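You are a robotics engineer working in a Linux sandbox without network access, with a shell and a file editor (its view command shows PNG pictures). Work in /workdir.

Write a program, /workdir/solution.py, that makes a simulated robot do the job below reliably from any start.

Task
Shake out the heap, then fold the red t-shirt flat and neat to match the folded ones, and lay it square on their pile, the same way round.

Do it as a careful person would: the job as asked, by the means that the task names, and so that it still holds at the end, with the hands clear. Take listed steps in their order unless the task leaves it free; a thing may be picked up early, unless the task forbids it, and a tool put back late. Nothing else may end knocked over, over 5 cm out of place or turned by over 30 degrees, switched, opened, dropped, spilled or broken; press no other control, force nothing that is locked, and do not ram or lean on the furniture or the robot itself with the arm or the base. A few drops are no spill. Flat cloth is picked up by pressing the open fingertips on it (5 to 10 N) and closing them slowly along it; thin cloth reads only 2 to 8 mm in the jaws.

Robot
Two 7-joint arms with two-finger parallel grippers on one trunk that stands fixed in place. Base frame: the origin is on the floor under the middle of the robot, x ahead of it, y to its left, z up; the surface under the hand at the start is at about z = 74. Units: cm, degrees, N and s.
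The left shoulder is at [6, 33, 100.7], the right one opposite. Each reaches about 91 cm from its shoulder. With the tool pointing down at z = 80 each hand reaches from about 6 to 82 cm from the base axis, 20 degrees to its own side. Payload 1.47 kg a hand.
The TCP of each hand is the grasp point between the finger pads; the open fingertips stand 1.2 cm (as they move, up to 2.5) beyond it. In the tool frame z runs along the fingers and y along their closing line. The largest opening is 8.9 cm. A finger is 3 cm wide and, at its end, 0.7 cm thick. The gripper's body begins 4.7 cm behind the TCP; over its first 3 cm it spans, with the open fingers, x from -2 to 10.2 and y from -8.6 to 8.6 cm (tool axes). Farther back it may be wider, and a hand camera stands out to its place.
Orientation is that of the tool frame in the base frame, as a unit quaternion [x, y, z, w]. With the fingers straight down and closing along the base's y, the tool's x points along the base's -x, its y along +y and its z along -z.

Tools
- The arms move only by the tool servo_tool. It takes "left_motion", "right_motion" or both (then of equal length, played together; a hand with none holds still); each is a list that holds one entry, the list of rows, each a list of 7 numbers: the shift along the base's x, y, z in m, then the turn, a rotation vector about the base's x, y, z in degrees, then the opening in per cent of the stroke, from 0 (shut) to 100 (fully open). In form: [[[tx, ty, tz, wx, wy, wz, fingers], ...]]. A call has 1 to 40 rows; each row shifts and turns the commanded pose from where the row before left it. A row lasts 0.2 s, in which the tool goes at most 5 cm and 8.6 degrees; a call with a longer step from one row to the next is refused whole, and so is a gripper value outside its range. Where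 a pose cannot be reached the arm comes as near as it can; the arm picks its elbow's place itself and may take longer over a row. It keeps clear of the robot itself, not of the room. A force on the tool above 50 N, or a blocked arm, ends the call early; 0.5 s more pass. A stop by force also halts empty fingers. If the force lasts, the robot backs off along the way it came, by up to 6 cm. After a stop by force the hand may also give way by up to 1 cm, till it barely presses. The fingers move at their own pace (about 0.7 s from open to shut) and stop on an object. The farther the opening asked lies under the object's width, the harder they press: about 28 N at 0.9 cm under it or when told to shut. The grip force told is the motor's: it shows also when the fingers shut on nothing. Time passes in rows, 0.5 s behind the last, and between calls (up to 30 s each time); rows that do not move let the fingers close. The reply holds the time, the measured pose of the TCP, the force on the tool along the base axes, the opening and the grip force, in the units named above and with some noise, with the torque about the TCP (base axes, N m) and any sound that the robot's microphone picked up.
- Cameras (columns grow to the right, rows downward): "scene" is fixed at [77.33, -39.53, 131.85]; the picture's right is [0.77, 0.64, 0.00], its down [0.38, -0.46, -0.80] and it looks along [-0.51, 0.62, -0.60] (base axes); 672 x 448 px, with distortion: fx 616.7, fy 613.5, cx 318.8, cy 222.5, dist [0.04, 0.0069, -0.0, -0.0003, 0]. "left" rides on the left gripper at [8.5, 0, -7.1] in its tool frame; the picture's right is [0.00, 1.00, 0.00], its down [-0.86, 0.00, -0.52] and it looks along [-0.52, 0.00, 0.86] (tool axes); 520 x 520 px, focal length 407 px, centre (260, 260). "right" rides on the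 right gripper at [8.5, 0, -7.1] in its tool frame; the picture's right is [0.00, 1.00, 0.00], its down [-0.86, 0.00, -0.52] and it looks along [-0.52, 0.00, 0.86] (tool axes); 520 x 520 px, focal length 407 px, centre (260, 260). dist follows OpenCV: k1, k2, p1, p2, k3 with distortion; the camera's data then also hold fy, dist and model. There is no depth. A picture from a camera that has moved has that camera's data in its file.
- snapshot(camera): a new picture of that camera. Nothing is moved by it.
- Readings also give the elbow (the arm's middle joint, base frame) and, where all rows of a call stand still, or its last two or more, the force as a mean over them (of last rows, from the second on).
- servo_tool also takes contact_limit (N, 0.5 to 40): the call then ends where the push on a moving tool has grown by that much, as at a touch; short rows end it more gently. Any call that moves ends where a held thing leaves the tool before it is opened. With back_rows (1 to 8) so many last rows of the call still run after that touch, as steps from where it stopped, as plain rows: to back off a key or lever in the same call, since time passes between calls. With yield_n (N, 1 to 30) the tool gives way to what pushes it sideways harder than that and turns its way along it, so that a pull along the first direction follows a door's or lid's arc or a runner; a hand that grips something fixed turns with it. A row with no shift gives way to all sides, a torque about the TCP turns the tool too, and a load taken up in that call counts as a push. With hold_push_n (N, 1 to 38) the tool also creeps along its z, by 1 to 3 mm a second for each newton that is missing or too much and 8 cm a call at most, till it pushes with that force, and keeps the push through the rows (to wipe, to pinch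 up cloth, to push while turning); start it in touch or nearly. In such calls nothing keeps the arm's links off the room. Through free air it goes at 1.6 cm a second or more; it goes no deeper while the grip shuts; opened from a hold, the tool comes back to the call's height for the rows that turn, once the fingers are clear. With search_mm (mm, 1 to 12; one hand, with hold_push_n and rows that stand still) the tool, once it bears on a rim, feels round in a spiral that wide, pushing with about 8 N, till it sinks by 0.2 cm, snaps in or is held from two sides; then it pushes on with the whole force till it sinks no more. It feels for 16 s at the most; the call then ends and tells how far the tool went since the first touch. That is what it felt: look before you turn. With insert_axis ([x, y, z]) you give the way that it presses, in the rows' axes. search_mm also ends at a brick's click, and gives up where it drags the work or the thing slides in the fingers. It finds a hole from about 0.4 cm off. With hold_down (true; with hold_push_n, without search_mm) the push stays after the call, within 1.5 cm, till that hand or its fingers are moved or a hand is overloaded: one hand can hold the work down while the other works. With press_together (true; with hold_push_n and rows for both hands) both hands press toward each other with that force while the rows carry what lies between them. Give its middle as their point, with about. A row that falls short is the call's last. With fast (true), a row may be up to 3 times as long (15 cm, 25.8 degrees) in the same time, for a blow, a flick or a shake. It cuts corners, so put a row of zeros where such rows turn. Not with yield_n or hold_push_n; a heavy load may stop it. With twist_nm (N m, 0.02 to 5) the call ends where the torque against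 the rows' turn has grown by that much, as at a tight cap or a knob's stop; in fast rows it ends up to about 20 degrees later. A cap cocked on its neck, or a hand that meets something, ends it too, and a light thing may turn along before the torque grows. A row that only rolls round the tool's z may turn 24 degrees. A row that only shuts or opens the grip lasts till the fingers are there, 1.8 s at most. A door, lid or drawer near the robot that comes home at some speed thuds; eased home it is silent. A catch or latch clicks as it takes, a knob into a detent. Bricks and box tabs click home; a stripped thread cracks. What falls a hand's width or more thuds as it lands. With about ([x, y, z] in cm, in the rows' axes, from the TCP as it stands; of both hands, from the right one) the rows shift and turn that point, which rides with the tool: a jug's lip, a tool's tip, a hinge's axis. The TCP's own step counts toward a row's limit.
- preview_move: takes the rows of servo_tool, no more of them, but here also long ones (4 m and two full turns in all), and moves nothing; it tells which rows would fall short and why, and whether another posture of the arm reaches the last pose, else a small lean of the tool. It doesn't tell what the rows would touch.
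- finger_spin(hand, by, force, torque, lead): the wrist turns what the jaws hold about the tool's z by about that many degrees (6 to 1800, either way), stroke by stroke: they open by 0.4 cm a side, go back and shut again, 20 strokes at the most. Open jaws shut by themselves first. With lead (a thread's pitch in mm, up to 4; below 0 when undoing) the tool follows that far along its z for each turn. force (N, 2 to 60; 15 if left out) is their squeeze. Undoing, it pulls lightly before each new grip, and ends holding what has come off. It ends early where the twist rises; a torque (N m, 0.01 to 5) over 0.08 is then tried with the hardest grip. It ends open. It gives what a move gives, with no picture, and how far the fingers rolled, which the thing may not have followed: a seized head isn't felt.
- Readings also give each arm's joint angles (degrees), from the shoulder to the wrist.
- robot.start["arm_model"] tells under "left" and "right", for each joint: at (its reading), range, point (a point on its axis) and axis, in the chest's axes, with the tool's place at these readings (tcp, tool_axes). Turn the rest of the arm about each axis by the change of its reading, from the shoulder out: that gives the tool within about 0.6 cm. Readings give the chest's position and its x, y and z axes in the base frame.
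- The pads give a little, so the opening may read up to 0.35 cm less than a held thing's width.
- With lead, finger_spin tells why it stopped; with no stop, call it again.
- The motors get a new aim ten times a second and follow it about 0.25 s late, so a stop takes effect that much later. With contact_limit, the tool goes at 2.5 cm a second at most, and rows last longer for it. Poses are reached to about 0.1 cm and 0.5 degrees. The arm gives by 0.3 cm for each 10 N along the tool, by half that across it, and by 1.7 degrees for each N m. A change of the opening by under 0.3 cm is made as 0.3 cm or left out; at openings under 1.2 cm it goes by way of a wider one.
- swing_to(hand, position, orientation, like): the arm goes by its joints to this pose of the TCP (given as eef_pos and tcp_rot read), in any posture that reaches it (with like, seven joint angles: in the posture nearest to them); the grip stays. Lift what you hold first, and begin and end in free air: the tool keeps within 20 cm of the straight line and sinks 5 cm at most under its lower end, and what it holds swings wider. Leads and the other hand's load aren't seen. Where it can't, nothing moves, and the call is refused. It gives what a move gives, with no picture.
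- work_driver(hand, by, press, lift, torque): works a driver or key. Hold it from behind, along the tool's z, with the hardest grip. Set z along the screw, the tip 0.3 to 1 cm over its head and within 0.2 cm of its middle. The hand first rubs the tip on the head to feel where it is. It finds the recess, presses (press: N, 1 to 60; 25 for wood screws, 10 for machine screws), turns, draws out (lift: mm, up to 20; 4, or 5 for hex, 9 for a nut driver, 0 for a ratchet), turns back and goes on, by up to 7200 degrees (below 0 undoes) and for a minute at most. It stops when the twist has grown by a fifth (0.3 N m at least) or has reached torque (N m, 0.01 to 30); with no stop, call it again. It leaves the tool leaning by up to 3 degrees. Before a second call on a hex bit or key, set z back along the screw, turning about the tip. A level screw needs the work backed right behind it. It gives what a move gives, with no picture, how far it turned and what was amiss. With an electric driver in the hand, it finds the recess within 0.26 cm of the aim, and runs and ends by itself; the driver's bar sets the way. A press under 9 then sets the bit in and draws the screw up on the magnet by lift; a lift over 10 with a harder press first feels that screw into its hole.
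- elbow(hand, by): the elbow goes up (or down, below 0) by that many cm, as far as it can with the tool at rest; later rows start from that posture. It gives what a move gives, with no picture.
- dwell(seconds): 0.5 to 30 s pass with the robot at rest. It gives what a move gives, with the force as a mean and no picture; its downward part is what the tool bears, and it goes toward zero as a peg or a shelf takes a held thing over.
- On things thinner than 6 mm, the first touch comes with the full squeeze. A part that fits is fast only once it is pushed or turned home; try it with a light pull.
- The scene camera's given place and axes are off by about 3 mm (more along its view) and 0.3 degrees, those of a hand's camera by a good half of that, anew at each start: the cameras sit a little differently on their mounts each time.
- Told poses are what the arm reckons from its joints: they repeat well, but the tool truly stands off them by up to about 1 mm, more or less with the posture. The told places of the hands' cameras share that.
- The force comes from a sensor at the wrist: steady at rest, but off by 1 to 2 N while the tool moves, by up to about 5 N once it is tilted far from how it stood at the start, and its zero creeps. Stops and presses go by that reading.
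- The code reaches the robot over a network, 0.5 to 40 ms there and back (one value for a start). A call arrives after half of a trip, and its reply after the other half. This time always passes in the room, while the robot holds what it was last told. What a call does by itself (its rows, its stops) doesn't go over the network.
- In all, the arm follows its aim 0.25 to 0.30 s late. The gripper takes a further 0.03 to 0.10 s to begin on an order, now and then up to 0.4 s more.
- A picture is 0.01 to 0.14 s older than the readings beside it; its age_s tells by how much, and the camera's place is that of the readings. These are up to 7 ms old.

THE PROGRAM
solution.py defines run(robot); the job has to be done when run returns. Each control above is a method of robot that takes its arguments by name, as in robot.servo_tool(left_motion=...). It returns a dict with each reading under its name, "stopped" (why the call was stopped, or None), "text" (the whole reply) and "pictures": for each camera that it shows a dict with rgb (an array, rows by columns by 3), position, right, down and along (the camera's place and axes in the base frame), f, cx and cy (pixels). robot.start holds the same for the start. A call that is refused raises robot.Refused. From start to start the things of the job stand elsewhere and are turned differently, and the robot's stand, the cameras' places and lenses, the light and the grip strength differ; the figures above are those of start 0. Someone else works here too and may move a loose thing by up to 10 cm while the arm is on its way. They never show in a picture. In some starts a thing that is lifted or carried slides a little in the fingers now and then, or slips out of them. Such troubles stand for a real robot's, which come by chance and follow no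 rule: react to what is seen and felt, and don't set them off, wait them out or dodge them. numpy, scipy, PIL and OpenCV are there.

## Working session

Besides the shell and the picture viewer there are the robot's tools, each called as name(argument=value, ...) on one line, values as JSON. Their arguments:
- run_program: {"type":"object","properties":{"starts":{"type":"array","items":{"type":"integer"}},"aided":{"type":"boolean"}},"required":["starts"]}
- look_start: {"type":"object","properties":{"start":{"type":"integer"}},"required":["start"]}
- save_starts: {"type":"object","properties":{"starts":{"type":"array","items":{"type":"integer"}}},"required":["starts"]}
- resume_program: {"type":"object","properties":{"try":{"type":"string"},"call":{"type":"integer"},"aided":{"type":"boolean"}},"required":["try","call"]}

Start 0 reads:
clock: 0.0
left_eef_pos: [46.4, 23.43, 98.93]
left_tcp_rot: [0.0, 1.0, 0.0, 0.0]
left_force: [0.0, 0.0, 0.0]
left_wrist_torque: [0.0, 0.0, 0.0]
left_grip_width: 8.87
left_finger_force: 0.0
left_joint angles: [80.7, -24.0, -59.2, 124.3, -21.8, 70.0, -148.4]
left_elbow: [8.9, 43.09, 128.6]
right_eef_pos: [45.73, -17.88, 100.62]
right_tcp_rot: [0.0, 1.0, 0.0, 0.001]
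right_force: [0.0, 0.0, 0.0]
right_wrist_torque: [0.0, 0.0, 0.0]
right_grip_width: 8.87
right_finger_force: 0.1
right_joint angles: [100.9, -32.2, -66.3, 119.4, -30.1, 76.7, -134.1]
right_elbow: [13.3, -45.61, 126.6]
chest position: [-0.0, 0.01, 100.7]
chest axes: [[1.0, 0.0004, 0.0], [-0.0004, 1.0, 0.0], [0.0, 0.0, 1.0]]
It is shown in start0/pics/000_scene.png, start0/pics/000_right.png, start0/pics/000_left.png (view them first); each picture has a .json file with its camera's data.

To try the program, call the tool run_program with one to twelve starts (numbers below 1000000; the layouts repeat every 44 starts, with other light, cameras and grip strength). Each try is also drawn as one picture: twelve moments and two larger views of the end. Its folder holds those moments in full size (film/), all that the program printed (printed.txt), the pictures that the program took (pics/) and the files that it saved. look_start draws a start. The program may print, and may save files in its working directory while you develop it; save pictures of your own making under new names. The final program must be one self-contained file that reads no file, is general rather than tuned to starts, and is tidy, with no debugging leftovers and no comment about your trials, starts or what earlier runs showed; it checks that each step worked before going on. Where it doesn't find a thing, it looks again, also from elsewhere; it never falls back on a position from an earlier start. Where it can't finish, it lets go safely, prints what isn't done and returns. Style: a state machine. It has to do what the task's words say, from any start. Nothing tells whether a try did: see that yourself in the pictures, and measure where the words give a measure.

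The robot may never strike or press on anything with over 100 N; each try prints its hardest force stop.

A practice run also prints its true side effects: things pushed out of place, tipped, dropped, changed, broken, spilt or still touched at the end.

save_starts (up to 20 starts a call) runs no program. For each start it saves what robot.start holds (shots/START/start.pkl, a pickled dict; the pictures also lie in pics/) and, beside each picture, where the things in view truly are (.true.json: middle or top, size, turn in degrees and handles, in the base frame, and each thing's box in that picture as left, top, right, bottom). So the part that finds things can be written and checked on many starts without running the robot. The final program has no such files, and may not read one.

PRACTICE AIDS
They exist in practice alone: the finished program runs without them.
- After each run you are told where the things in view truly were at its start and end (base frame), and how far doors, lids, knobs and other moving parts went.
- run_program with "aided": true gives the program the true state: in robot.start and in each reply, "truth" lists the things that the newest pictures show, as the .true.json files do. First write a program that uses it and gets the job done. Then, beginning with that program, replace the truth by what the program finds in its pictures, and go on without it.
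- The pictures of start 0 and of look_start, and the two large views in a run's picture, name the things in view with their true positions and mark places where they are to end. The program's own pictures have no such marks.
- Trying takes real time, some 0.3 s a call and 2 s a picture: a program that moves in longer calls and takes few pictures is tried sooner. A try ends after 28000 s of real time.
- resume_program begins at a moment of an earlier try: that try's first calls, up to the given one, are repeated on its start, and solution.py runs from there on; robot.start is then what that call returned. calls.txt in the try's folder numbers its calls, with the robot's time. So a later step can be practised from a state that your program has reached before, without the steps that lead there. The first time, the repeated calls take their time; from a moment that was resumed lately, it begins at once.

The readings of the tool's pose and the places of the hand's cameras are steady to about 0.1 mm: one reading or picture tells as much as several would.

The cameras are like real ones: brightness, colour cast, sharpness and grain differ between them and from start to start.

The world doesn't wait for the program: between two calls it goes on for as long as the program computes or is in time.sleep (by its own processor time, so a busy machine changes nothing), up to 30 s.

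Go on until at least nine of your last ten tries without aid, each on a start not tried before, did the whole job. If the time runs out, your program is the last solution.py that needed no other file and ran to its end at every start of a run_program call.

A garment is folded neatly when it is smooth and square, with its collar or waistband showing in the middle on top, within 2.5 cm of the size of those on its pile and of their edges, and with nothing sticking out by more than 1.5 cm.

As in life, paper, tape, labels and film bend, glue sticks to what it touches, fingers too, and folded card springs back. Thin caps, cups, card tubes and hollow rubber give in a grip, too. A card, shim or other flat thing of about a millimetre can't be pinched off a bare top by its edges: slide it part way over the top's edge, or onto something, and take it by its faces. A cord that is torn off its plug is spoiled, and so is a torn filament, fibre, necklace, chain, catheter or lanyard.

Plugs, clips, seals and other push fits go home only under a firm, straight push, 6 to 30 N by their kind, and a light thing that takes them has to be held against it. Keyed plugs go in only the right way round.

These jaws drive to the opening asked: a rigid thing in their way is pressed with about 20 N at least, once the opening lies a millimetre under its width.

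```bash
cd /workdir; ls -laR . | head -50; cat start0/pics/*.json; nproc; free -g; python3 -c "import numpy, scipy, cv2, PIL; print(numpy.__version__, scipy.__version__, cv2.__version__, PIL.__version__)"; pip list 2>/dev/null
```

```text
.:
total 16
drwxr-xr-x  4 agent agent 4096 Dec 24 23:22 .
drwxr-xr-x 22 root  root  4096 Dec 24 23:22 ..
drwxr-xr-x  2 agent agent 4096 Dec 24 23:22 pics
drwxr-xr-x  3 agent agent 4096 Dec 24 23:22 start0

./pics:
total 8
drwxr-xr-x 2 agent agent 4096 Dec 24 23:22 .
drwxr-xr-x 4 agent agent 4096 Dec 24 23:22 ..

./start0:
total 12
drwxr-xr-x 3 agent agent 4096 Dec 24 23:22 .
drwxr-xr-x 4 agent agent 4096 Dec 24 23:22 ..
drwxr-xr-x 2 agent agent 4096 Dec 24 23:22 pics

./start0/pics:
total 944
drwxr-xr-x 2 agent agent   4096 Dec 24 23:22 .
drwxr-xr-x 3 agent agent   4096 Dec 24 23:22 ..
-rw-r--r-- 1 agent agent    193 Jan  1  1970 000_left.json
-rw-r--r-- 1 agent agent 269274 Jan  1  1970 000_left.png
-rw-r--r-- 1 agent agent    193 Jan  1  1970 000_right.json
-rw-r--r-- 1 agent agent 348439 Jan  1  1970 000_right.png
-rw-r--r-- 1 agent agent    270 Jan  1  1970 000_scene.json
-rw-r--r-- 1 agent agent 321024 Jan  1  1970 000_scene.png
{"position": [37.94, 23.49, 105.91], "right": [-0.0014, 1.0, 0.0017], "down": [0.8563, 0.0003, 0.5166], "along": [0.5166, 0.0021, -0.8563], "f": 406.7, "cx": 260.0, "cy": 260.0, "age_s": 0.038}{"position": [37.18, -17.92, 107.79], "right": [-0.001, 1.0, 0.0007], "down": [0.8557, 0.0004, 0.5174], "along": [0.5174, 0.0011, -0.8557], "f": 406.7, "cx": 260.0, "cy": 260.0, "age_s": 0.024}{"position": [77.33, -39.53, 131.85], "right": [0.7706, 0.6373, 0.0], "down": [0.3832, -0.4633, -0.7991], "along": [-0.5092, 0.6158, -0.6013], "f": 616.7, "cx": 318.8, "cy": 222.5, "fy": 613.5, "dist": [0.04, 0.0069, -0.0, -0.0003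, 0], "model": "radial", "age_s": 0.027}2
               total        used        free      shared  buff/cache   available
Mem:               3           0           3           0           0           3
Swap:              0           0           0
2.3.5 1.16.1 4.12.0 12.3.0
```

View /workdir/start0/pics/000_scene.png

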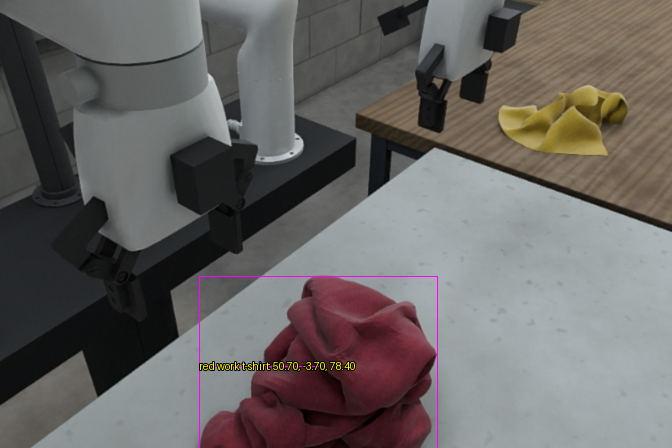

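View /workdir/start0/pics/000_left.png

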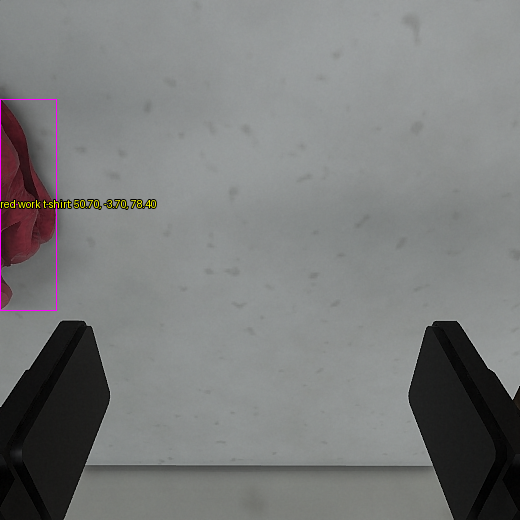

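View /workdir/start0/pics/000_right.png

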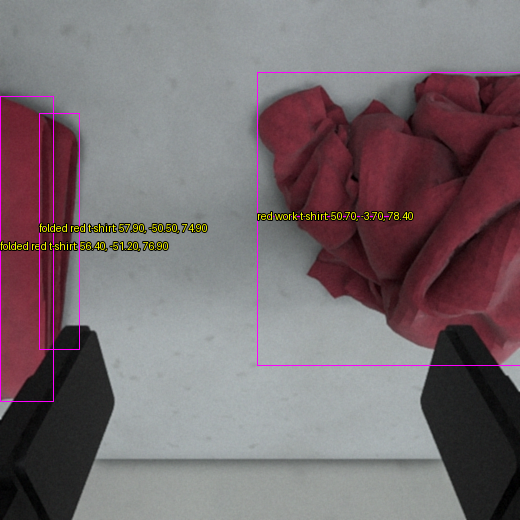

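save_starts(starts=[0,1,2,3,4,5,6,7,8,9,10,11])

```text
shots/0: start.pkl, pics/000_scene.true.json, pics/000_right.true.json, pics/000_left.true.json
shots/1: start.pkl, pics/000_scene.true.json, pics/000_right.true.json, pics/000_left.true.json
shots/2: start.pkl, pics/000_scene.true.json, pics/000_right.true.json, pics/000_left.true.json
shots/3: start.pkl, pics/000_scene.true.json, pics/000_right.true.json, pics/000_left.true.json
shots/4: start.pkl, pics/000_scene.true.json, pics/000_right.true.json, pics/000_left.true.json
shots/5: start.pkl, pics/000_scene.true.json, pics/000_right.true.json, pics/000_left.true.json
shots/6: start.pkl, pics/000_scene.true.json, pics/000_right.true.json, pics/000_left.true.json
shots/7: start.pkl, pics/000_scene.true.json, pics/000_right.true.json, pics/000_left.true.json
shots/8: start.pkl, pics/000_scene.true.json, pics/000_right.true.json, pics/000_left.true.json
shots/9: start.pkl, pics/000_scene.true.json, pics/000_right.true.json, pics/000_left.true.json
shots/10: start.pkl, pics/000_scene.true.json, pics/000_right.true.json, pics/000_left.true.json
shots/11: start.pkl, pics/000_scene.true.json, pics/000_right.true.json, pics/000_left.true.json
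```

look_start(start=1)

```text
clock: 0.0
left_eef_pos: [45.7, 19.28, 98.42]
left_tcp_rot: [0.0, 1.0, 0.0, 0.0]
left_force: [0.0, 0.0, 0.0]
left_wrist_torque: [0.0, 0.0, 0.0]
left_grip_width: 8.88
left_finger_force: 0.1
left_joint angles: [82.3, -19.7, -57.1, 124.3, -17.7, 67.7, -146.2]
left_elbow: [9.4, 40.7, 129.31]
right_eef_pos: [50.59, -17.05, 97.89]
right_tcp_rot: [0.0, 1.0, 0.0, 0.001]
right_force: [0.0, 0.0, 0.0]
right_wrist_torque: [0.0, 0.0, 0.0]
right_grip_width: 8.88
right_finger_force: 0.1
right_joint angles: [-63.4, 27.8, 94.8, 113.2, -29.3, 71.7, -138.0]
right_elbow: [16.58, -42.48, 126.8]
chest position: [-0.0, 0.01, 100.7]
chest axes: [[1.0, 0.0004, 0.0], [-0.0004, 1.0, 0.0], [0.0, 0.0, 1.0]]
pictures: runs/002_start1/pics/000_scene.png, runs/002_start1/pics/000_right.png, runs/002_start1/pics/000_left.png
```

```bash
cd /workdir; ls shots/0 shots/0/pics; for i in 0 1 2 3 4 5 6 7 8 9 10 11; do echo == $i; cat shots/$i/pics/*.true.json; echo; done; python3 -c "
import pickle
d=pickle.load(open('shots/0/start.pkl','rb'))
for k,v in d.items():
    if k!='pictures': print(k, v)
    else:
        for c,p in v.items(): print(c,{a:(b if a!='rgb' else b.shape) for a,b in p.items()})
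"
```

```text
shots/0:
pics
start.pkl

shots/0/pics:
000_left.json
000_left.png
000_left.true.json
000_right.json
000_right.png
000_right.true.json
000_scene.json
000_scene.png
000_scene.true.json
== 0
{"time_s": 0.0, "things": [{"name": "red work t-shirt", "centre": [50.7, -3.7, 78.4], "corners": [[41.7, 3.4, 74.3], [44.1, -18.2, 74.7], [61.5, -10.9, 75.0], [57.0, 3.8, 80.1]], "top_z": 88.4, "own_corners": [[41.3, -4.5, 74.3], [51.7, -1.9, 74.2], [42.6, -16.2, 75.2], [43.8, 2.2, 74.1]], "lies_open": 0.12, "neck": [61.6, -6.9, 74.4], "box": [0, 99, 56, 310]}, {"name": "folded red t-shirt", "centre": [56.4, -51.2, 76.9], "size": [28.6, 37.2, 2.0], "yaw": -106.0, "tilt": 0, "foot_top_z": [76.0, 77.9]}, {"name": "folded red t-shirt", "centre": [57.9, -50.5, 74.9], "size": [28.6, 37.2, 2.0], "yaw": -109.0, "tilt": 0, "foot_top_z": [73.6, 76.2]}]}{"time_s": 0.0, "things": [{"name": "red work t-shirt", "centre": [50.7, -3.7, 78.4], "corners": [[41.7, 3.4, 74.3], [44.1, -18.2, 74.7], [61.5, -10.9, 75.0], [57.0, 3.8, 80.1]], "top_z": 88.4, "own_corners": [[41.3, -4.5, 74.3], [51.7, -1.9, 74.2], [42.6, -16.2, 75.2], [43.8, 2.2, 74.1]], "lies_open": 0.12, "neck": [61.6, -6.9, 74.4], "box": [257, 72, 520, 365]}, {"name": "folded red t-shirt", "centre": [56.4, -51.2, 76.9], "size": [28.6, 37.2, 2.0], "yaw": -106.0, "tilt": 0, "foot_top_z": [76.0, 77.9], "box": [0, 96, 53, 401]}, {"name": "folded red t-shirt", "centre": [57.9, -50.5, 74.9], "size": [28.6, 37.2, 2.0], "yaw": -109.0, "tilt": 0, "foot_top_z": [73.6, 76.2], "box": [39, 113, 79, 349]}]}{"time_s": 0.0, "things": [{"name": "red work t-shirt", "centre": [50.7, -3.7, 78.4], "corners": [[41.7, 3.4, 74.3], [44.1, -18.2, 74.7], [61.5, -10.9, 75.0], [57.0, 3.8, 80.1]], "top_z": 88.4, "own_corners": [[41.3, -4.5, 74.3], [51.7, -1.9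, 74.2], [42.6, -16.2, 75.2], [43.8, 2.2, 74.1]], "lies_open": 0.12, "neck": [61.6, -6.9, 74.4], "box": [199, 276, 437, 456]}, {"name": "folded red t-shirt", "centre": [56.4, -51.2, 76.9], "size": [28.6, 37.2, 2.0], "yaw": -106.0, "tilt": 0, "foot_top_z": [76.0, 77.9]}, {"name": "folded red t-shirt", "centre": [57.9, -50.5, 74.9], "size": [28.6, 37.2, 2.0], "yaw": -109.0, "tilt": 0, "foot_top_z": [73.6, 76.2]}]}
== 1
{"time_s": 0.0, "things": [{"name": "red work t-shirt", "centre": [47.3, -13.2, 78.4], "corners": [[36.5, -6.1, 75.0], [41.0, -20.8, 80.2], [56.3, -20.3, 74.3], [53.9, 1.3, 74.7]], "top_z": 88.4, "own_corners": [[56.7, -12.5, 74.3], [46.3, -15.1, 74.2], [55.4, -0.7, 75.2], [54.2, -19.2, 74.1]], "lies_open": 0.12, "neck": [36.4, -10.1, 74.4], "box": [0, 161, 49, 259]}]}{"time_s": 0.0, "things": [{"name": "red work t-shirt", "centre": [47.3, -13.2, 78.4], "corners": [[36.5, -6.1, 75.0], [41.0, -20.8, 80.2], [56.3, -20.3, 74.3], [53.9, 1.3, 74.7]], "top_z": 88.4, "own_corners": [[56.7, -12.5, 74.3], [46.3, -15.1, 74.2], [55.4, -0.7, 75.2], [54.2, -19.2, 74.1]], "lies_open": 0.12, "neck": [36.4, -10.1, 74.4], "box": [154, 0, 507, 271]}]}{"time_s": 0.0, "things": [{"name": "red work t-shirt", "centre": [47.3, -13.2, 78.4], "corners": [[36.5, -6.1, 75.0], [41.0, -20.8, 80.2], [56.3, -20.3, 74.3], [53.9, 1.3, 74.7]], "top_z": 88.4, "own_corners": [[56.7, -12.5, 74.3], [46.3, -15.1, 74.2], [55.4, -0.7, 75.2], [54.2, -19.2, 74.1]], "lies_open": 0.12, "neck": [36.4, -10.1, 74.4], "box": [312, 288, 515, 432]}]}
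== 2
{"time_s": 0.0, "things": [{"name": "red work t-shirt", "centre": [40.7, -3.7, 78.4], "corners": [[31.7, 3.4, 74.3], [34.1, -18.2, 74.7], [51.5, -10.9, 75.0], [47.0, 3.8, 80.1]], "top_z": 88.4, "own_corners": [[31.3, -4.5, 74.3], [41.7, -1.9, 74.2], [32.6, -16.2, 75.2], [33.8, 2.2, 74.1]], "lies_open": 0.12, "neck": [51.6, -6.9, 74.4], "box": [0, 44, 59, 251]}, {"name": "folded red t-shirt", "centre": [53.0, -47.8, 76.9], "size": [28.6, 37.2, 2.0], "yaw": -92.0, "tilt": 0, "foot_top_z": [76.0, 77.9]}, {"name": "folded red t-shirt", "centre": [54.7, -47.7, 74.9], "size": [28.6, 37.2, 2.0], "yaw": -95.0, "tilt": 0, "foot_top_z": [73.6, 76.2]}]}{"time_s": 0.0, "things": [{"name": "red work t-shirt", "centre": [40.7, -3.7, 78.4], "corners": [[31.7, 3.4, 74.3], [34.1, -18.2, 74.7], [51.5, -10.9, 75.0], [47.0, 3.8, 80.1]], "top_z": 88.4, "own_corners": [[31.3, -4.5, 74.3], [41.7, -1.9, 74.2], [32.6, -16.2, 75.2], [33.8, 2.2, 74.1]], "lies_open": 0.12, "neck": [51.6, -6.9, 74.4], "box": [199, 0, 520, 288]}, {"name": "folded red t-shirt", "centre": [53.0, -47.8, 76.9], "size": [28.6, 37.2, 2.0], "yaw": -92.0, "tilt": 0, "foot_top_z": [76.0, 77.9], "box": [0, 153, 56, 397]}, {"name": "folded red t-shirt", "centre": [54.7, -47.7, 74.9], "size": [28.6, 37.2, 2.0], "yaw": -95.0, "tilt": 0, "foot_top_z": [73.6, 76.2], "box": [0, 59, 66, 342]}]}{"time_s": 0.0, "things": [{"name": "red work t-shirt", "centre": [40.7, -3.7, 78.4], "corners": [[31.7, 3.4, 74.3], [34.1, -18.2, 74.7], [51.5, -10.9, 75.0], [47.0, 3.8, 80.1]], "top_z": 88.4, "own_corners": [[31.3, -4.5, 74.3], [41.7, -1.9, 74.2], [32.6, -16.2, 75.2], [33.8, 2.2, 74.1]], "lies_open": 0.12, "neck": [51.6, -6.9, 74.4], "box": [205, 297, 428, 456]}, {"name": "folded red t-shirt", "centre": [53.0, -47.8, 76.9], "size": [28.6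, 37.2, 2.0], "yaw": -92.0, "tilt": 0, "foot_top_z": [76.0, 77.9]}, {"name": "folded red t-shirt", "centre": [54.7, -47.7, 74.9], "size": [28.6, 37.2, 2.0], "yaw": -95.0, "tilt": 0, "foot_top_z": [73.6, 76.2]}]}
== 3
{"time_s": 0.0, "things": [{"name": "red work t-shirt", "centre": [50.7, -3.7, 78.4], "corners": [[41.7, 3.3, 74.3], [44.1, -18.2, 74.7], [61.5, -10.9, 75.0], [57.0, 3.8, 80.1]], "top_z": 88.4, "own_corners": [[41.3, -4.5, 74.3], [51.7, -1.9, 74.2], [42.6, -16.3, 75.2], [43.8, 2.2, 74.1]], "lies_open": 0.12, "neck": [61.6, -6.9, 74.4], "box": [0, 167, 26, 261]}, {"name": "folded red t-shirt", "centre": [53.3, -42.5, 76.9], "size": [28.6, 37.2, 2.0], "yaw": -88.0, "tilt": 0, "foot_top_z": [76.0, 77.9]}, {"name": "folded red t-shirt", "centre": [54.8, -41.8, 74.9], "size": [28.6, 37.2, 2.0], "yaw": -90.0, "tilt": 0, "foot_top_z": [73.6, 76.2]}]}{"time_s": 0.0, "things": [{"name": "red work t-shirt", "centre": [50.7, -3.7, 78.4], "corners": [[41.7, 3.3, 74.3], [44.1, -18.2, 74.7], [61.5, -10.9, 75.0], [57.0, 3.8, 80.1]], "top_z": 88.4, "own_corners": [[41.3, -4.5, 74.3], [51.7, -1.9, 74.2], [42.6, -16.3, 75.2], [43.8, 2.2, 74.1]], "lies_open": 0.12, "neck": [61.6, -6.9, 74.4], "box": [155, 91, 520, 412]}, {"name": "folded red t-shirt", "centre": [53.3, -42.5, 76.9], "size": [28.6, 37.2, 2.0], "yaw": -88.0, "tilt": 0, "foot_top_z": [76.0, 77.9], "box": [0, 168, 65, 398]}, {"name": "folded red t-shirt", "centre": [54.8, -41.8, 74.9], "size": [28.6, 37.2, 2.0], "yaw": -90.0, "tilt": 0, "foot_top_z": [73.6, 76.2], "box": [0, 78, 83, 341]}]}{"time_s": 0.0, "things": [{"name": "red work t-shirt", "centre": [50.7, -3.7, 78.4], "corners": [[41.7, 3.3, 74.3], [44.1, -18.2, 74.7], [61.5, -10.9, 75.0], [57.0, 3.8, 80.1]], "top_z": 88.4, "own_corners": [[41.3, -4.5, 74.3],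 [51.7, -1.9, 74.2], [42.6, -16.3, 75.2], [43.8, 2.2, 74.1]], "lies_open": 0.12, "neck": [61.6, -6.9, 74.4], "box": [139, 219, 331, 376]}, {"name": "folded red t-shirt", "centre": [53.3, -42.5, 76.9], "size": [28.6, 37.2, 2.0], "yaw": -88.0, "tilt": 0, "foot_top_z": [76.0, 77.9], "box": [-37, 69, 197, 268]}, {"name": "folded red t-shirt", "centre": [54.8, -41.8, 74.9], "size": [28.6, 37.2, 2.0], "yaw": -90.0, "tilt": 0, "foot_top_z": [73.6, 76.2], "box": [-37, 149, 199, 281]}]}
== 4
{"time_s": 0.0, "things": [{"name": "red work t-shirt", "centre": [52.4, -13.2, 78.4], "corners": [[41.5, -6.1, 75.0], [46.0, -20.8, 80.1], [61.3, -20.3, 74.3], [58.9, 1.3, 74.7]], "top_z": 88.4, "own_corners": [[61.7, -12.5, 74.3], [51.3, -15.1, 74.2], [60.4, -0.7, 75.2], [59.2, -19.2, 74.1]], "lies_open": 0.12, "neck": [41.4, -10.1, 74.4]}]}{"time_s": 0.0, "things": [{"name": "red work t-shirt", "centre": [52.4, -13.2, 78.4], "corners": [[41.5, -6.1, 75.0], [46.0, -20.8, 80.1], [61.3, -20.3, 74.3], [58.9, 1.3, 74.7]], "top_z": 88.4, "own_corners": [[61.7, -12.5, 74.3], [51.3, -15.1, 74.2], [60.4, -0.7, 75.2], [59.2, -19.2, 74.1]], "lies_open": 0.12, "neck": [41.4, -10.1, 74.4], "box": [218, 110, 439, 339]}]}{"time_s": 0.0, "things": [{"name": "red work t-shirt", "centre": [52.4, -13.2, 78.4], "corners": [[41.5, -6.1, 75.0], [46.0, -20.8, 80.1], [61.3, -20.3, 74.3], [58.9, 1.3, 74.7]], "top_z": 88.4, "own_corners": [[61.7, -12.5, 74.3], [51.3, -15.1, 74.2], [60.4, -0.7, 75.2], [59.2, -19.2, 74.1]], "lies_open": 0.12, "neck": [41.4, -10.1, 74.4], "box": [216, 188, 359, 342]}]}
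== 5
{"time_s": 0.0, "things": [{"name": "red work t-shirt", "centre": [50.7, -3.7, 78.4], "corners": [[41.7, 3.4, 74.3], [44.1, -18.2, 74.7], [61.5, -10.9, 75.0], [57.0, 3.8, 80.1]], "top_z": 88.4, "own_corners": [[41.3, -4.5, 74.3], [51.7, -1.9, 74.2], [42.6, -16.2, 75.2], [43.8, 2.2, 74.1]], "lies_open": 0.12, "neck": [61.6, -6.9, 74.4], "box": [0, 124, 114, 363]}, {"name": "folded red t-shirt", "centre": [54.8, -39.2, 76.9], "size": [28.6, 37.2, 2.0], "yaw": -73.0, "tilt": 0, "foot_top_z": [76.0, 77.9]}, {"name": "folded red t-shirt", "centre": [56.0, -38.4, 74.9], "size": [28.6, 37.2, 2.0], "yaw": -76.0, "tilt": 0, "foot_top_z": [73.6, 76.2]}]}{"time_s": 0.0, "things": [{"name": "red work t-shirt", "centre": [50.7, -3.7, 78.4], "corners": [[41.7, 3.4, 74.3], [44.1, -18.2, 74.7], [61.5, -10.9, 75.0], [57.0, 3.8, 80.1]], "top_z": 88.4, "own_corners": [[41.3, -4.5, 74.3], [51.7, -1.9, 74.2], [42.6, -16.2, 75.2], [43.8, 2.2, 74.1]], "lies_open": 0.12, "neck": [61.6, -6.9, 74.4], "box": [191, 94, 520, 387]}, {"name": "folded red t-shirt", "centre": [54.8, -39.2, 76.9], "size": [28.6, 37.2, 2.0], "yaw": -73.0, "tilt": 0, "foot_top_z": [76.0, 77.9], "box": [0, 45, 167, 406]}, {"name": "folded red t-shirt", "centre": [56.0, -38.4, 74.9], "size": [28.6, 37.2, 2.0], "yaw": -76.0, "tilt": 0, "foot_top_z": [73.6, 76.2], "box": [0, 2, 175, 372]}]}{"time_s": 0.0, "things": [{"name": "red work t-shirt", "centre": [50.7, -3.7, 78.4], "corners": [[41.7, 3.4, 74.3], [44.1, -18.2, 74.7], [61.5, -10.9, 75.0], [57.0, 3.8, 80.1]], "top_z": 88.4, "own_corners": [[41.3, -4.5, 74.3], [51.7, -1.9, 74.2], [42.6, -16.2, 75.2], [43.8, 2.2, 74.1]], "lies_open": 0.12, "neck": [61.6, -6.9, 74.4], "box": [126, 230, 317, 384]}, {"name": "folded red t-shirt", "centre": [54.8, -39.2, 76.9], "size": [28.6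, 37.2, 2.0], "yaw": -73.0, "tilt": 0, "foot_top_z": [76.0, 77.9], "box": [-6, 144, 255, 269]}, {"name": "folded red t-shirt", "centre": [56.0, -38.4, 74.9], "size": [28.6, 37.2, 2.0], "yaw": -76.0, "tilt": 0, "foot_top_z": [73.6, 76.2], "box": [-5, 198, 256, 284]}]}
== 6
{"time_s": 0.0, "things": [{"name": "red work t-shirt", "centre": [42.3, 1.8, 78.4], "corners": [[31.5, 8.9, 75.0], [36.0, -5.8, 80.1], [51.3, -5.3, 74.3], [48.9, 16.3, 74.7]], "top_z": 88.4, "own_corners": [[51.7, 2.5, 74.3], [41.3, -0.1, 74.2], [50.4, 14.3, 75.2], [49.2, -4.2, 74.1]], "lies_open": 0.12, "neck": [31.4, 4.9, 74.4]}]}{"time_s": 0.0, "things": [{"name": "red work t-shirt", "centre": [42.3, 1.8, 78.4], "corners": [[31.5, 8.9, 75.0], [36.0, -5.8, 80.1], [51.3, -5.3, 74.3], [48.9, 16.3, 74.7]], "top_z": 88.4, "own_corners": [[51.7, 2.5, 74.3], [41.3, -0.1, 74.2], [50.4, 14.3, 75.2], [49.2, -4.2, 74.1]], "lies_open": 0.12, "neck": [31.4, 4.9, 74.4], "box": [201, 25, 451, 293]}]}{"time_s": 0.0, "things": [{"name": "red work t-shirt", "centre": [42.3, 1.8, 78.4], "corners": [[31.5, 8.9, 75.0], [36.0, -5.8, 80.1], [51.3, -5.3, 74.3], [48.9, 16.3, 74.7]], "top_z": 88.4, "own_corners": [[51.7, 2.5, 74.3], [41.3, -0.1, 74.2], [50.4, 14.3, 75.2], [49.2, -4.2, 74.1]], "lies_open": 0.12, "neck": [31.4, 4.9, 74.4], "box": [257, 284, 451, 457]}]}
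== 7
{"time_s": 0.0, "things": [{"name": "red work t-shirt", "centre": [47.3, -8.2, 78.4], "corners": [[36.5, -1.1, 75.0], [41.0, -15.8, 80.1], [56.3, -15.3, 74.3], [53.9, 6.3, 74.7]], "top_z": 88.4, "own_corners": [[56.7, -7.5, 74.3], [46.3, -10.1, 74.2], [55.4, 4.3, 75.2], [54.2, -14.2, 74.1]], "lies_open": 0.12, "neck": [36.4, -5.1, 74.4], "box": [0, 212, 3, 228]}, {"name": "folded red t-shirt", "centre": [51.8, -49.0, 76.9], "size": [28.6, 37.2, 2.0], "yaw": -79.0, "tilt": 0, "foot_top_z": [76.0, 77.9]}, {"name": "folded red t-shirt", "centre": [53.1, -47.6, 74.9], "size": [28.6, 37.2, 2.0], "yaw": -82.0, "tilt": 0, "foot_top_z": [73.6, 76.2]}]}{"time_s": 0.0, "things": [{"name": "red work t-shirt", "centre": [47.3, -8.2, 78.4], "corners": [[36.5, -1.1, 75.0], [41.0, -15.8, 80.1], [56.3, -15.3, 74.3], [53.9, 6.3, 74.7]], "top_z": 88.4, "own_corners": [[56.7, -7.5, 74.3], [46.3, -10.1, 74.2], [55.4, 4.3, 75.2], [54.2, -14.2, 74.1]], "lies_open": 0.12, "neck": [36.4, -5.1, 74.4], "box": [292, 0, 520, 227]}, {"name": "folded red t-shirt", "centre": [51.8, -49.0, 76.9], "size": [28.6, 37.2, 2.0], "yaw": -79.0, "tilt": 0, "foot_top_z": [76.0, 77.9], "box": [0, 42, 99, 311]}, {"name": "folded red t-shirt", "centre": [53.1, -47.6, 74.9], "size": [28.6, 37.2, 2.0], "yaw": -82.0, "tilt": 0, "foot_top_z": [73.6, 76.2], "box": [0, 0, 112, 306]}]}{"time_s": 0.0, "things": [{"name": "red work t-shirt", "centre": [47.3, -8.2, 78.4], "corners": [[36.5, -1.1, 75.0], [41.0, -15.8, 80.1], [56.3, -15.3, 74.3], [53.9, 6.3, 74.7]], "top_z": 88.4, "own_corners": [[56.7, -7.5, 74.3], [46.3, -10.1, 74.2], [55.4, 4.3, 75.2], [54.2, -14.2, 74.1]], "lies_open": 0.12, "neck": [36.4, -5.1, 74.4], "box": [272, 287, 460, 415]}, {"name": "folded red t-shirt", "centre": [51.8, -49.0, 76.9], "size":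 [28.6, 37.2, 2.0], "yaw": -79.0, "tilt": 0, "foot_top_z": [76.0, 77.9]}, {"name": "folded red t-shirt", "centre": [53.1, -47.6, 74.9], "size": [28.6, 37.2, 2.0], "yaw": -82.0, "tilt": 0, "foot_top_z": [73.6, 76.2]}]}
== 8
{"time_s": 0.0, "things": [{"name": "red work t-shirt", "centre": [47.4, -13.2, 78.4], "corners": [[36.5, -6.1, 75.0], [41.0, -20.8, 80.1], [56.3, -20.3, 74.3], [53.9, 1.3, 74.7]], "top_z": 88.4, "own_corners": [[56.7, -12.5, 74.3], [46.3, -15.1, 74.2], [55.4, -0.7, 75.2], [54.2, -19.2, 74.1]], "lies_open": 0.12, "neck": [36.4, -10.1, 74.4], "box": [0, 122, 59, 238]}, {"name": "folded red t-shirt", "centre": [50.1, -46.7, 76.9], "size": [28.6, 37.2, 2.0], "yaw": -75.0, "tilt": 0, "foot_top_z": [76.0, 77.9]}, {"name": "folded red t-shirt", "centre": [51.3, -45.7, 74.9], "size": [28.6, 37.2, 2.0], "yaw": -78.0, "tilt": 0, "foot_top_z": [73.6, 76.2]}]}{"time_s": 0.0, "things": [{"name": "red work t-shirt", "centre": [47.4, -13.2, 78.4], "corners": [[36.5, -6.1, 75.0], [41.0, -20.8, 80.1], [56.3, -20.3, 74.3], [53.9, 1.3, 74.7]], "top_z": 88.4, "own_corners": [[56.7, -12.5, 74.3], [46.3, -15.1, 74.2], [55.4, -0.7, 75.2], [54.2, -19.2, 74.1]], "lies_open": 0.12, "neck": [36.4, -10.1, 74.4], "box": [200, 43, 438, 292]}, {"name": "folded red t-shirt", "centre": [50.1, -46.7, 76.9], "size": [28.6, 37.2, 2.0], "yaw": -75.0, "tilt": 0, "foot_top_z": [76.0, 77.9], "box": [0, 0, 145, 346]}, {"name": "folded red t-shirt", "centre": [51.3, -45.7, 74.9], "size": [28.6, 37.2, 2.0], "yaw": -78.0, "tilt": 0, "foot_top_z": [73.6, 76.2], "box": [4, 0, 153, 317]}]}{"time_s": 0.0, "things": [{"name": "red work t-shirt", "centre": [47.4, -13.2, 78.4], "corners": [[36.5, -6.1, 75.0], [41.0, -20.8, 80.1], [56.3, -20.3, 74.3], [53.9, 1.3, 74.7]], "top_z": 88.4, "own_corners": [[56.7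, -12.5, 74.3], [46.3, -15.1, 74.2], [55.4, -0.7, 75.2], [54.2, -19.2, 74.1]], "lies_open": 0.12, "neck": [36.4, -10.1, 74.4], "box": [317, 265, 503, 419]}, {"name": "folded red t-shirt", "centre": [50.1, -46.7, 76.9], "size": [28.6, 37.2, 2.0], "yaw": -75.0, "tilt": 0, "foot_top_z": [76.0, 77.9], "box": [561, 333, 676, 459]}, {"name": "folded red t-shirt", "centre": [51.3, -45.7, 74.9], "size": [28.6, 37.2, 2.0], "yaw": -78.0, "tilt": 0, "foot_top_z": [73.6, 76.2], "box": [550, 335, 581, 458]}]}
== 9
{"time_s": 0.0, "things": [{"name": "red work t-shirt", "centre": [57.4, -13.2, 78.4], "corners": [[46.5, -6.1, 75.0], [51.0, -20.8, 80.1], [66.3, -20.3, 74.3], [63.9, 1.3, 74.7]], "top_z": 88.4, "own_corners": [[66.7, -12.5, 74.3], [56.3, -15.1, 74.2], [65.4, -0.7, 75.2], [64.2, -19.2, 74.1]], "lies_open": 0.12, "neck": [46.4, -10.1, 74.4], "box": [0, 203, 89, 354]}, {"name": "folded red t-shirt", "centre": [60.7, -50.8, 76.9], "size": [28.6, 37.2, 2.0], "yaw": -88.0, "tilt": 0, "foot_top_z": [76.0, 77.9]}, {"name": "folded red t-shirt", "centre": [62.4, -50.2, 74.9], "size": [28.6, 37.2, 2.0], "yaw": -91.0, "tilt": 0, "foot_top_z": [73.6, 76.2]}]}{"time_s": 0.0, "things": [{"name": "red work t-shirt", "centre": [57.4, -13.2, 78.4], "corners": [[46.5, -6.1, 75.0], [51.0, -20.8, 80.1], [66.3, -20.3, 74.3], [63.9, 1.3, 74.7]], "top_z": 88.4, "own_corners": [[66.7, -12.5, 74.3], [56.3, -15.1, 74.2], [65.4, -0.7, 75.2], [64.2, -19.2, 74.1]], "lies_open": 0.12, "neck": [46.4, -10.1, 74.4], "box": [217, 0, 520, 252]}, {"name": "folded red t-shirt", "centre": [60.7, -50.8, 76.9], "size": [28.6, 37.2, 2.0], "yaw": -88.0, "tilt": 0, "foot_top_z": [76.0, 77.9], "box": [0, 78, 70, 329]}, {"name": "folded red t-shirt", "centre": [62.4, -50.2, 74.9], "size": [28.6, 37.2, 2.0], "yaw": -91.0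, "tilt": 0, "foot_top_z": [73.6, 76.2], "box": [0, 0, 82, 323]}]}{"time_s": 0.0, "things": [{"name": "red work t-shirt", "centre": [57.4, -13.2, 78.4], "corners": [[46.5, -6.1, 75.0], [51.0, -20.8, 80.1], [66.3, -20.3, 74.3], [63.9, 1.3, 74.7]], "top_z": 88.4, "own_corners": [[66.7, -12.5, 74.3], [56.3, -15.1, 74.2], [65.4, -0.7, 75.2], [64.2, -19.2, 74.1]], "lies_open": 0.12, "neck": [46.4, -10.1, 74.4], "box": [80, 184, 263, 381]}, {"name": "folded red t-shirt", "centre": [60.7, -50.8, 76.9], "size": [28.6, 37.2, 2.0], "yaw": -88.0, "tilt": 0, "foot_top_z": [76.0, 77.9], "box": [-37, 67, 173, 226]}, {"name": "folded red t-shirt", "centre": [62.4, -50.2, 74.9], "size": [28.6, 37.2, 2.0], "yaw": -91.0, "tilt": 0, "foot_top_z": [73.6, 76.2], "box": [-37, 144, 173, 238]}]}
== 10
{"time_s": 0.0, "things": [{"name": "red work t-shirt", "centre": [57.3, -3.2, 78.4], "corners": [[46.5, 3.9, 75.0], [51.0, -10.8, 80.1], [66.3, -10.3, 74.3], [63.9, 11.3, 74.7]], "top_z": 88.4, "own_corners": [[66.7, -2.5, 74.3], [56.3, -5.1, 74.2], [65.4, 9.3, 75.2], [64.2, -9.2, 74.1]], "lies_open": 0.12, "neck": [46.4, -0.1, 74.4], "box": [0, 253, 70, 339]}, {"name": "folded red t-shirt", "centre": [60.2, -39.1, 76.9], "size": [28.6, 37.2, 2.0], "yaw": -93.0, "tilt": 0, "foot_top_z": [76.0, 77.9]}, {"name": "folded red t-shirt", "centre": [61.9, -39.2, 74.9], "size": [28.6, 37.2, 2.0], "yaw": -95.0, "tilt": 0, "foot_top_z": [73.6, 76.2]}]}{"time_s": 0.0, "things": [{"name": "red work t-shirt", "centre": [57.3, -3.2, 78.4], "corners": [[46.5, 3.9, 75.0], [51.0, -10.8, 80.1], [66.3, -10.3, 74.3], [63.9, 11.3, 74.7]], "top_z": 88.4, "own_corners": [[66.7, -2.5, 74.3], [56.3, -5.1, 74.2], [65.4, 9.3, 75.2], [64.2, -9.2, 74.1]], "lies_open": 0.12, "neck": [46.4, -0.1, 74.4], "box": [210, 80, 468, 355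]}, {"name": "folded red t-shirt", "centre": [60.2, -39.1, 76.9], "size": [28.6, 37.2, 2.0], "yaw": -93.0, "tilt": 0, "foot_top_z": [76.0, 77.9], "box": [0, 37, 100, 378]}, {"name": "folded red t-shirt", "centre": [61.9, -39.2, 74.9], "size": [28.6, 37.2, 2.0], "yaw": -95.0, "tilt": 0, "foot_top_z": [73.6, 76.2], "box": [25, 51, 107, 370]}]}{"time_s": 0.0, "things": [{"name": "red work t-shirt", "centre": [57.3, -3.2, 78.4], "corners": [[46.5, 3.9, 75.0], [51.0, -10.8, 80.1], [66.3, -10.3, 74.3], [63.9, 11.3, 74.7]], "top_z": 88.4, "own_corners": [[66.7, -2.5, 74.3], [56.3, -5.1, 74.2], [65.4, 9.3, 75.2], [64.2, -9.2, 74.1]], "lies_open": 0.12, "neck": [46.4, -0.1, 74.4], "box": [234, 309, 435, 457]}, {"name": "folded red t-shirt", "centre": [60.2, -39.1, 76.9], "size": [28.6, 37.2, 2.0], "yaw": -93.0, "tilt": 0, "foot_top_z": [76.0, 77.9]}, {"name": "folded red t-shirt", "centre": [61.9, -39.2, 74.9], "size": [28.6, 37.2, 2.0], "yaw": -95.0, "tilt": 0, "foot_top_z": [73.6, 76.2]}]}
== 11
{"time_s": 0.0, "things": [{"name": "red work t-shirt", "centre": [40.7, -3.7, 78.4], "corners": [[31.7, 3.4, 74.3], [34.1, -18.2, 74.7], [51.5, -10.9, 75.0], [47.0, 3.8, 80.1]], "top_z": 88.4, "own_corners": [[31.3, -4.5, 74.3], [41.7, -1.9, 74.2], [32.6, -16.2, 75.2], [33.8, 2.2, 74.1]], "lies_open": 0.12, "neck": [51.6, -6.9, 74.4], "box": [0, 0, 90, 256]}]}{"time_s": 0.0, "things": [{"name": "red work t-shirt", "centre": [40.7, -3.7, 78.4], "corners": [[31.7, 3.4, 74.3], [34.1, -18.2, 74.7], [51.5, -10.9, 75.0], [47.0, 3.8, 80.1]], "top_z": 88.4, "own_corners": [[31.3, -4.5, 74.3], [41.7, -1.9, 74.2], [32.6, -16.2, 75.2], [33.8, 2.2, 74.1]], "lies_open": 0.12, "neck": [51.6, -6.9, 74.4], "box": [224, 0, 520, 246]}]}{"time_s": 0.0, "things": [{"name": "red work t-shirt", "centre": [40.7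, -3.7, 78.4], "corners": [[31.7, 3.4, 74.3], [34.1, -18.2, 74.7], [51.5, -10.9, 75.0], [47.0, 3.8, 80.1]], "top_z": 88.4, "own_corners": [[31.3, -4.5, 74.3], [41.7, -1.9, 74.2], [32.6, -16.2, 75.2], [33.8, 2.2, 74.1]], "lies_open": 0.12, "neck": [51.6, -6.9, 74.4], "box": [295, 238, 473, 398]}]}
stopped None
text clock: 0.0
left_eef_pos: [46.4, 23.43, 98.93]
left_tcp_rot: [0.0, 1.0, 0.0, 0.0]
left_force: [0.0, 0.0, 0.0]
left_wrist_torque: [0.0, 0.0, 0.0]
left_grip_width: 8.87
left_finger_force: 0.0
left_joint angles: [80.7, -24.0, -59.2, 124.3, -21.8, 70.0, -148.4]
left_elbow: [8.9, 43.09, 128.6]
right_eef_pos: [45.73, -17.88, 100.62]
right_tcp_rot: [0.0, 1.0, 0.0, 0.001]
right_force: [0.0, 0.0, 0.0]
right_wrist_torque: [0.0, 0.0, 0.0]
right_grip_width: 8.87
right_finger_force: 0.1
right_joint angles: [100.9, -32.2, -66.3, 119.4, -30.1, 76.7, -134.1]
right_elbow: [13.3, -45.61, 126.6]
chest position: [-0.0, 0.01, 100.7]
chest axes: [[1.0, 0.0004, 0.0], [-0.0004, 1.0, 0.0], [0.0, 0.0, 1.0]]
clock 0.0
left_eef_pos [46.4, 23.43, 98.93]
left_tcp_rot [0.0, 1.0, 0.0, 0.0]
left_force [0.0, 0.0, 0.0]
left_wrist_torque [0.0, 0.0, 0.0]
left_grip_width 8.87
left_finger_force 0.0
left_joint angles [80.7, -24.0, -59.2, 124.3, -21.8, 70.0, -148.4]
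left_elbow [8.9, 43.09, 128.6]
right_eef_pos [45.73, -17.88, 100.62]
right_tcp_rot [0.0, 1.0, 0.0, 0.001]
right_force [0.0, 0.0, 0.0]
right_wrist_torque [0.0, 0.0, 0.0]
right_grip_width 8.87
right_finger_force 0.1
right_joint angles [100.9, -32.2, -66.3, 119.4, -30.1, 76.7, -134.1]
right_elbow [13.3, -45.61, 126.6]
chest position [-0.0, 0.01, 100.7]
chest axes [[1.0, 0.0004, 0.0], [-0.0004, 1.0, 0.0], [0.0, 0.0, 1.0]]
scene {'position': array([ 77.33, -39.53, 131.85]), 'right': array([0.7706, 0.6373, 0.    ]), 'down': array([ 0.3832, -0.4633, -0.7991]), 'along': array([-0.5092,  0.6158, -0.6013]), 'f': 616.7, 'cx': 318.8, 'cy': 222.5, 'fy': 613.5, 'dist': array([ 0.04  ,  0.0069, -0.    , -0.0003,  0.    ]), 'model': 'radial', 'age_s': 0.027, 'rgb': (448, 672, 3)}
right {'position': array([ 37.18, -17.92, 107.79]), 'right': array([-1.e-03,  1.e+00,  7.e-04]), 'down': array([8.557e-01, 4.000e-04, 5.174e-01]), 'along': array([ 0.5174,  0.0011, -0.8557]), 'f': 406.7, 'cx': 260.0, 'cy': 260.0, 'age_s': 0.024, 'rgb': (520, 520, 3)}
left {'position': array([ 37.94,  23.49, 105.91]), 'right': array([-0.0014,  1.    ,  0.0017]), 'down': array([8.563e-01, 3.000e-04, 5.166e-01]), 'along': array([ 0.5166,  0.0021, -0.8563]), 'f': 406.7, 'cx': 260.0, 'cy': 260.0, 'age_s': 0.038, 'rgb': (520, 520, 3)}
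arm_model {'left': {'at': [80.68, -24.01, -59.23, 124.25, -21.84, 69.98, -148.41], 'range': [[-175.0, 175.0], [-116.0, 118.0], [-175.0, 175.0], [-3.0, 181.0], [-175.0, 175.0], [-95.0, 178.0], [-175.0, 175.0]], 'point': [[6.0, 33.0, 0.0], [6.0, 33.0, 0.0], [4.07, 44.77, 26.76], [8.92, 43.08, 27.86], [39.94, 27.39, 22.9], [39.94, 27.39, 22.9], [46.42, 23.41, 13.2]], 'axis': [[0.0, 0.0, -1.0], [0.9868, 0.162, 0.0], [0.0659, -0.4016, -0.9135], [0.3776, 0.8574, -0.3497], [-0.8005, 0.4921, 0.342], [0.5237, 0.8519, 0.0], [-0.0003, 0.0002, 1.0]], 'slides': [False, False, False, False, False, False, False], 'tcp': [46.42, 23.4, -1.77], 'tool_axes': [[-1.0, -0.0002, -0.0003], [-0.0002, 1.0, -0.0002], [0.0003, -0.0002, -1.0]]}, 'right': {'at': [100.89, -32.15, -66.32, 119.43, -30.13, 76.71, -134.13], 'range': [[-175.0, 175.0], [-116.0, 118.0], [-175.0, 175.0], [-3.0, 181.0], [-175.0, 175.0], [-95.0, 178.0], [-175.0, 175.0]], 'point': [[6.0, -33.0, 0.0], [6.0, -33.0, 0.0], [8.95, -48.31, 24.81], [13.33, -45.65, 25.93], [40.41, -23.33, 24.58], [40.41, -23.33, 24.58], [45.71, -17.89, 14.88]], 'axis': [[0.0, 0.0, 1.0], [-0.982, -0.1889, 0.0], [0.1005, -0.5226, 0.8466], [-0.5409, 0.6855, 0.4874], [0.6779, 0.6983, -0.2299], [-0.7177, 0.6963, -0.0013], [0.001, -0.0009, -1.0]], 'slides': [False, False, False, False, False, False, False], 'tcp': [45.72, -17.9, -0.09], 'tool_axes': [[-1.0, 0.0001, -0.001], [0.0001, 1.0, -0.0009], [0.001, -0.0009, -1.0]]}}
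```

```bash
cd /workdir; mkdir -p tmp; python3 -c "
import pickle, numpy as np, cv2
rows=[]
for i in range(12):
    d=pickle.load(open(f'shots/{i}/start.pkl','rb'))
    p=d['pictures']
    ims=[cv2.resize(p['scene']['rgb'],(450,300)),cv2.resize(p['right']['rgb'],(300,300)),cv2.resize(p['left']['rgb'],(300,300))]
    rows.append(np.hstack(ims))
    print(i,p['scene']['position'],p['scene']['along'],p['scene']['f'],p['left']['f'],d['left_eef_pos'],d['right_eef_pos'])
im=np.hstack([np.vstack(rows[:6]),np.vstack(rows[6:])])
cv2.imwrite('tmp/m.png',im[...,::-1])
"
```

```text
0 [ 77.33 -39.53 131.85] [-0.5092  0.6158 -0.6013] 616.7 406.7 [46.4, 23.43, 98.93] [45.73, -17.88, 100.62]
1 [  0.93 -37.89 135.22] [ 0.6077  0.5364 -0.5857] 616.7 406.7 [45.7, 19.28, 98.42] [50.59, -17.05, 97.89]
2 [ 63.42 -45.59 129.6 ] [-0.4254  0.736  -0.5266] 616.7 406.7 [38.18, 26.16, 107.37] [44.04, -14.32, 99.19]
3 [ 74.85  31.76 143.82] [-0.4681 -0.4295 -0.7723] 616.7 406.7 [47.64, 24.2, 96.4] [45.0, -10.83, 97.57]
4 [ 44.74  61.99 130.94] [ 0.0315 -0.8479 -0.5292] 616.7 406.7 [60.22, 22.39, 97.05] [42.27, -18.81, 106.72]
5 [ 69.44  55.01 125.88] [-0.4074 -0.7558 -0.5126] 616.7 406.7 [40.97, 21.52, 105.67] [44.39, -12.95, 99.82]
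6 [ 57.07 -39.17 133.5 ] [-0.3293  0.7149 -0.6169] 616.7 406.7 [47.96, 42.69, 107.21] [39.03, -2.8, 104.89]
7 [  2.45 -43.43 136.05] [ 0.5819  0.5912 -0.5585] 616.7 406.7 [45.99, 29.85, 101.29] [53.87, -19.88, 98.05]
8 [  7.49 -25.85 148.57] [ 0.5265  0.3721 -0.7644] 616.7 406.7 [47.64, 17.97, 98.85] [42.87, -17.42, 106.56]
9 [ 73.6   42.   144.47] [-0.4143 -0.5396 -0.7329] 616.7 406.7 [40.88, 21.69, 104.74] [61.63, -20.28, 98.39]
10 [ 70.86 -40.05 131.41] [-0.3009  0.7435 -0.5973] 593.6 406.7 [42.48, 32.76, 103.18] [50.27, -8.91, 101.33]
11 [ -4.7   34.98 142.46] [ 0.6445 -0.4336 -0.6297] 616.7 406.7 [41.65, 20.36, 101.81] [43.71, -15.35, 105.23]
```

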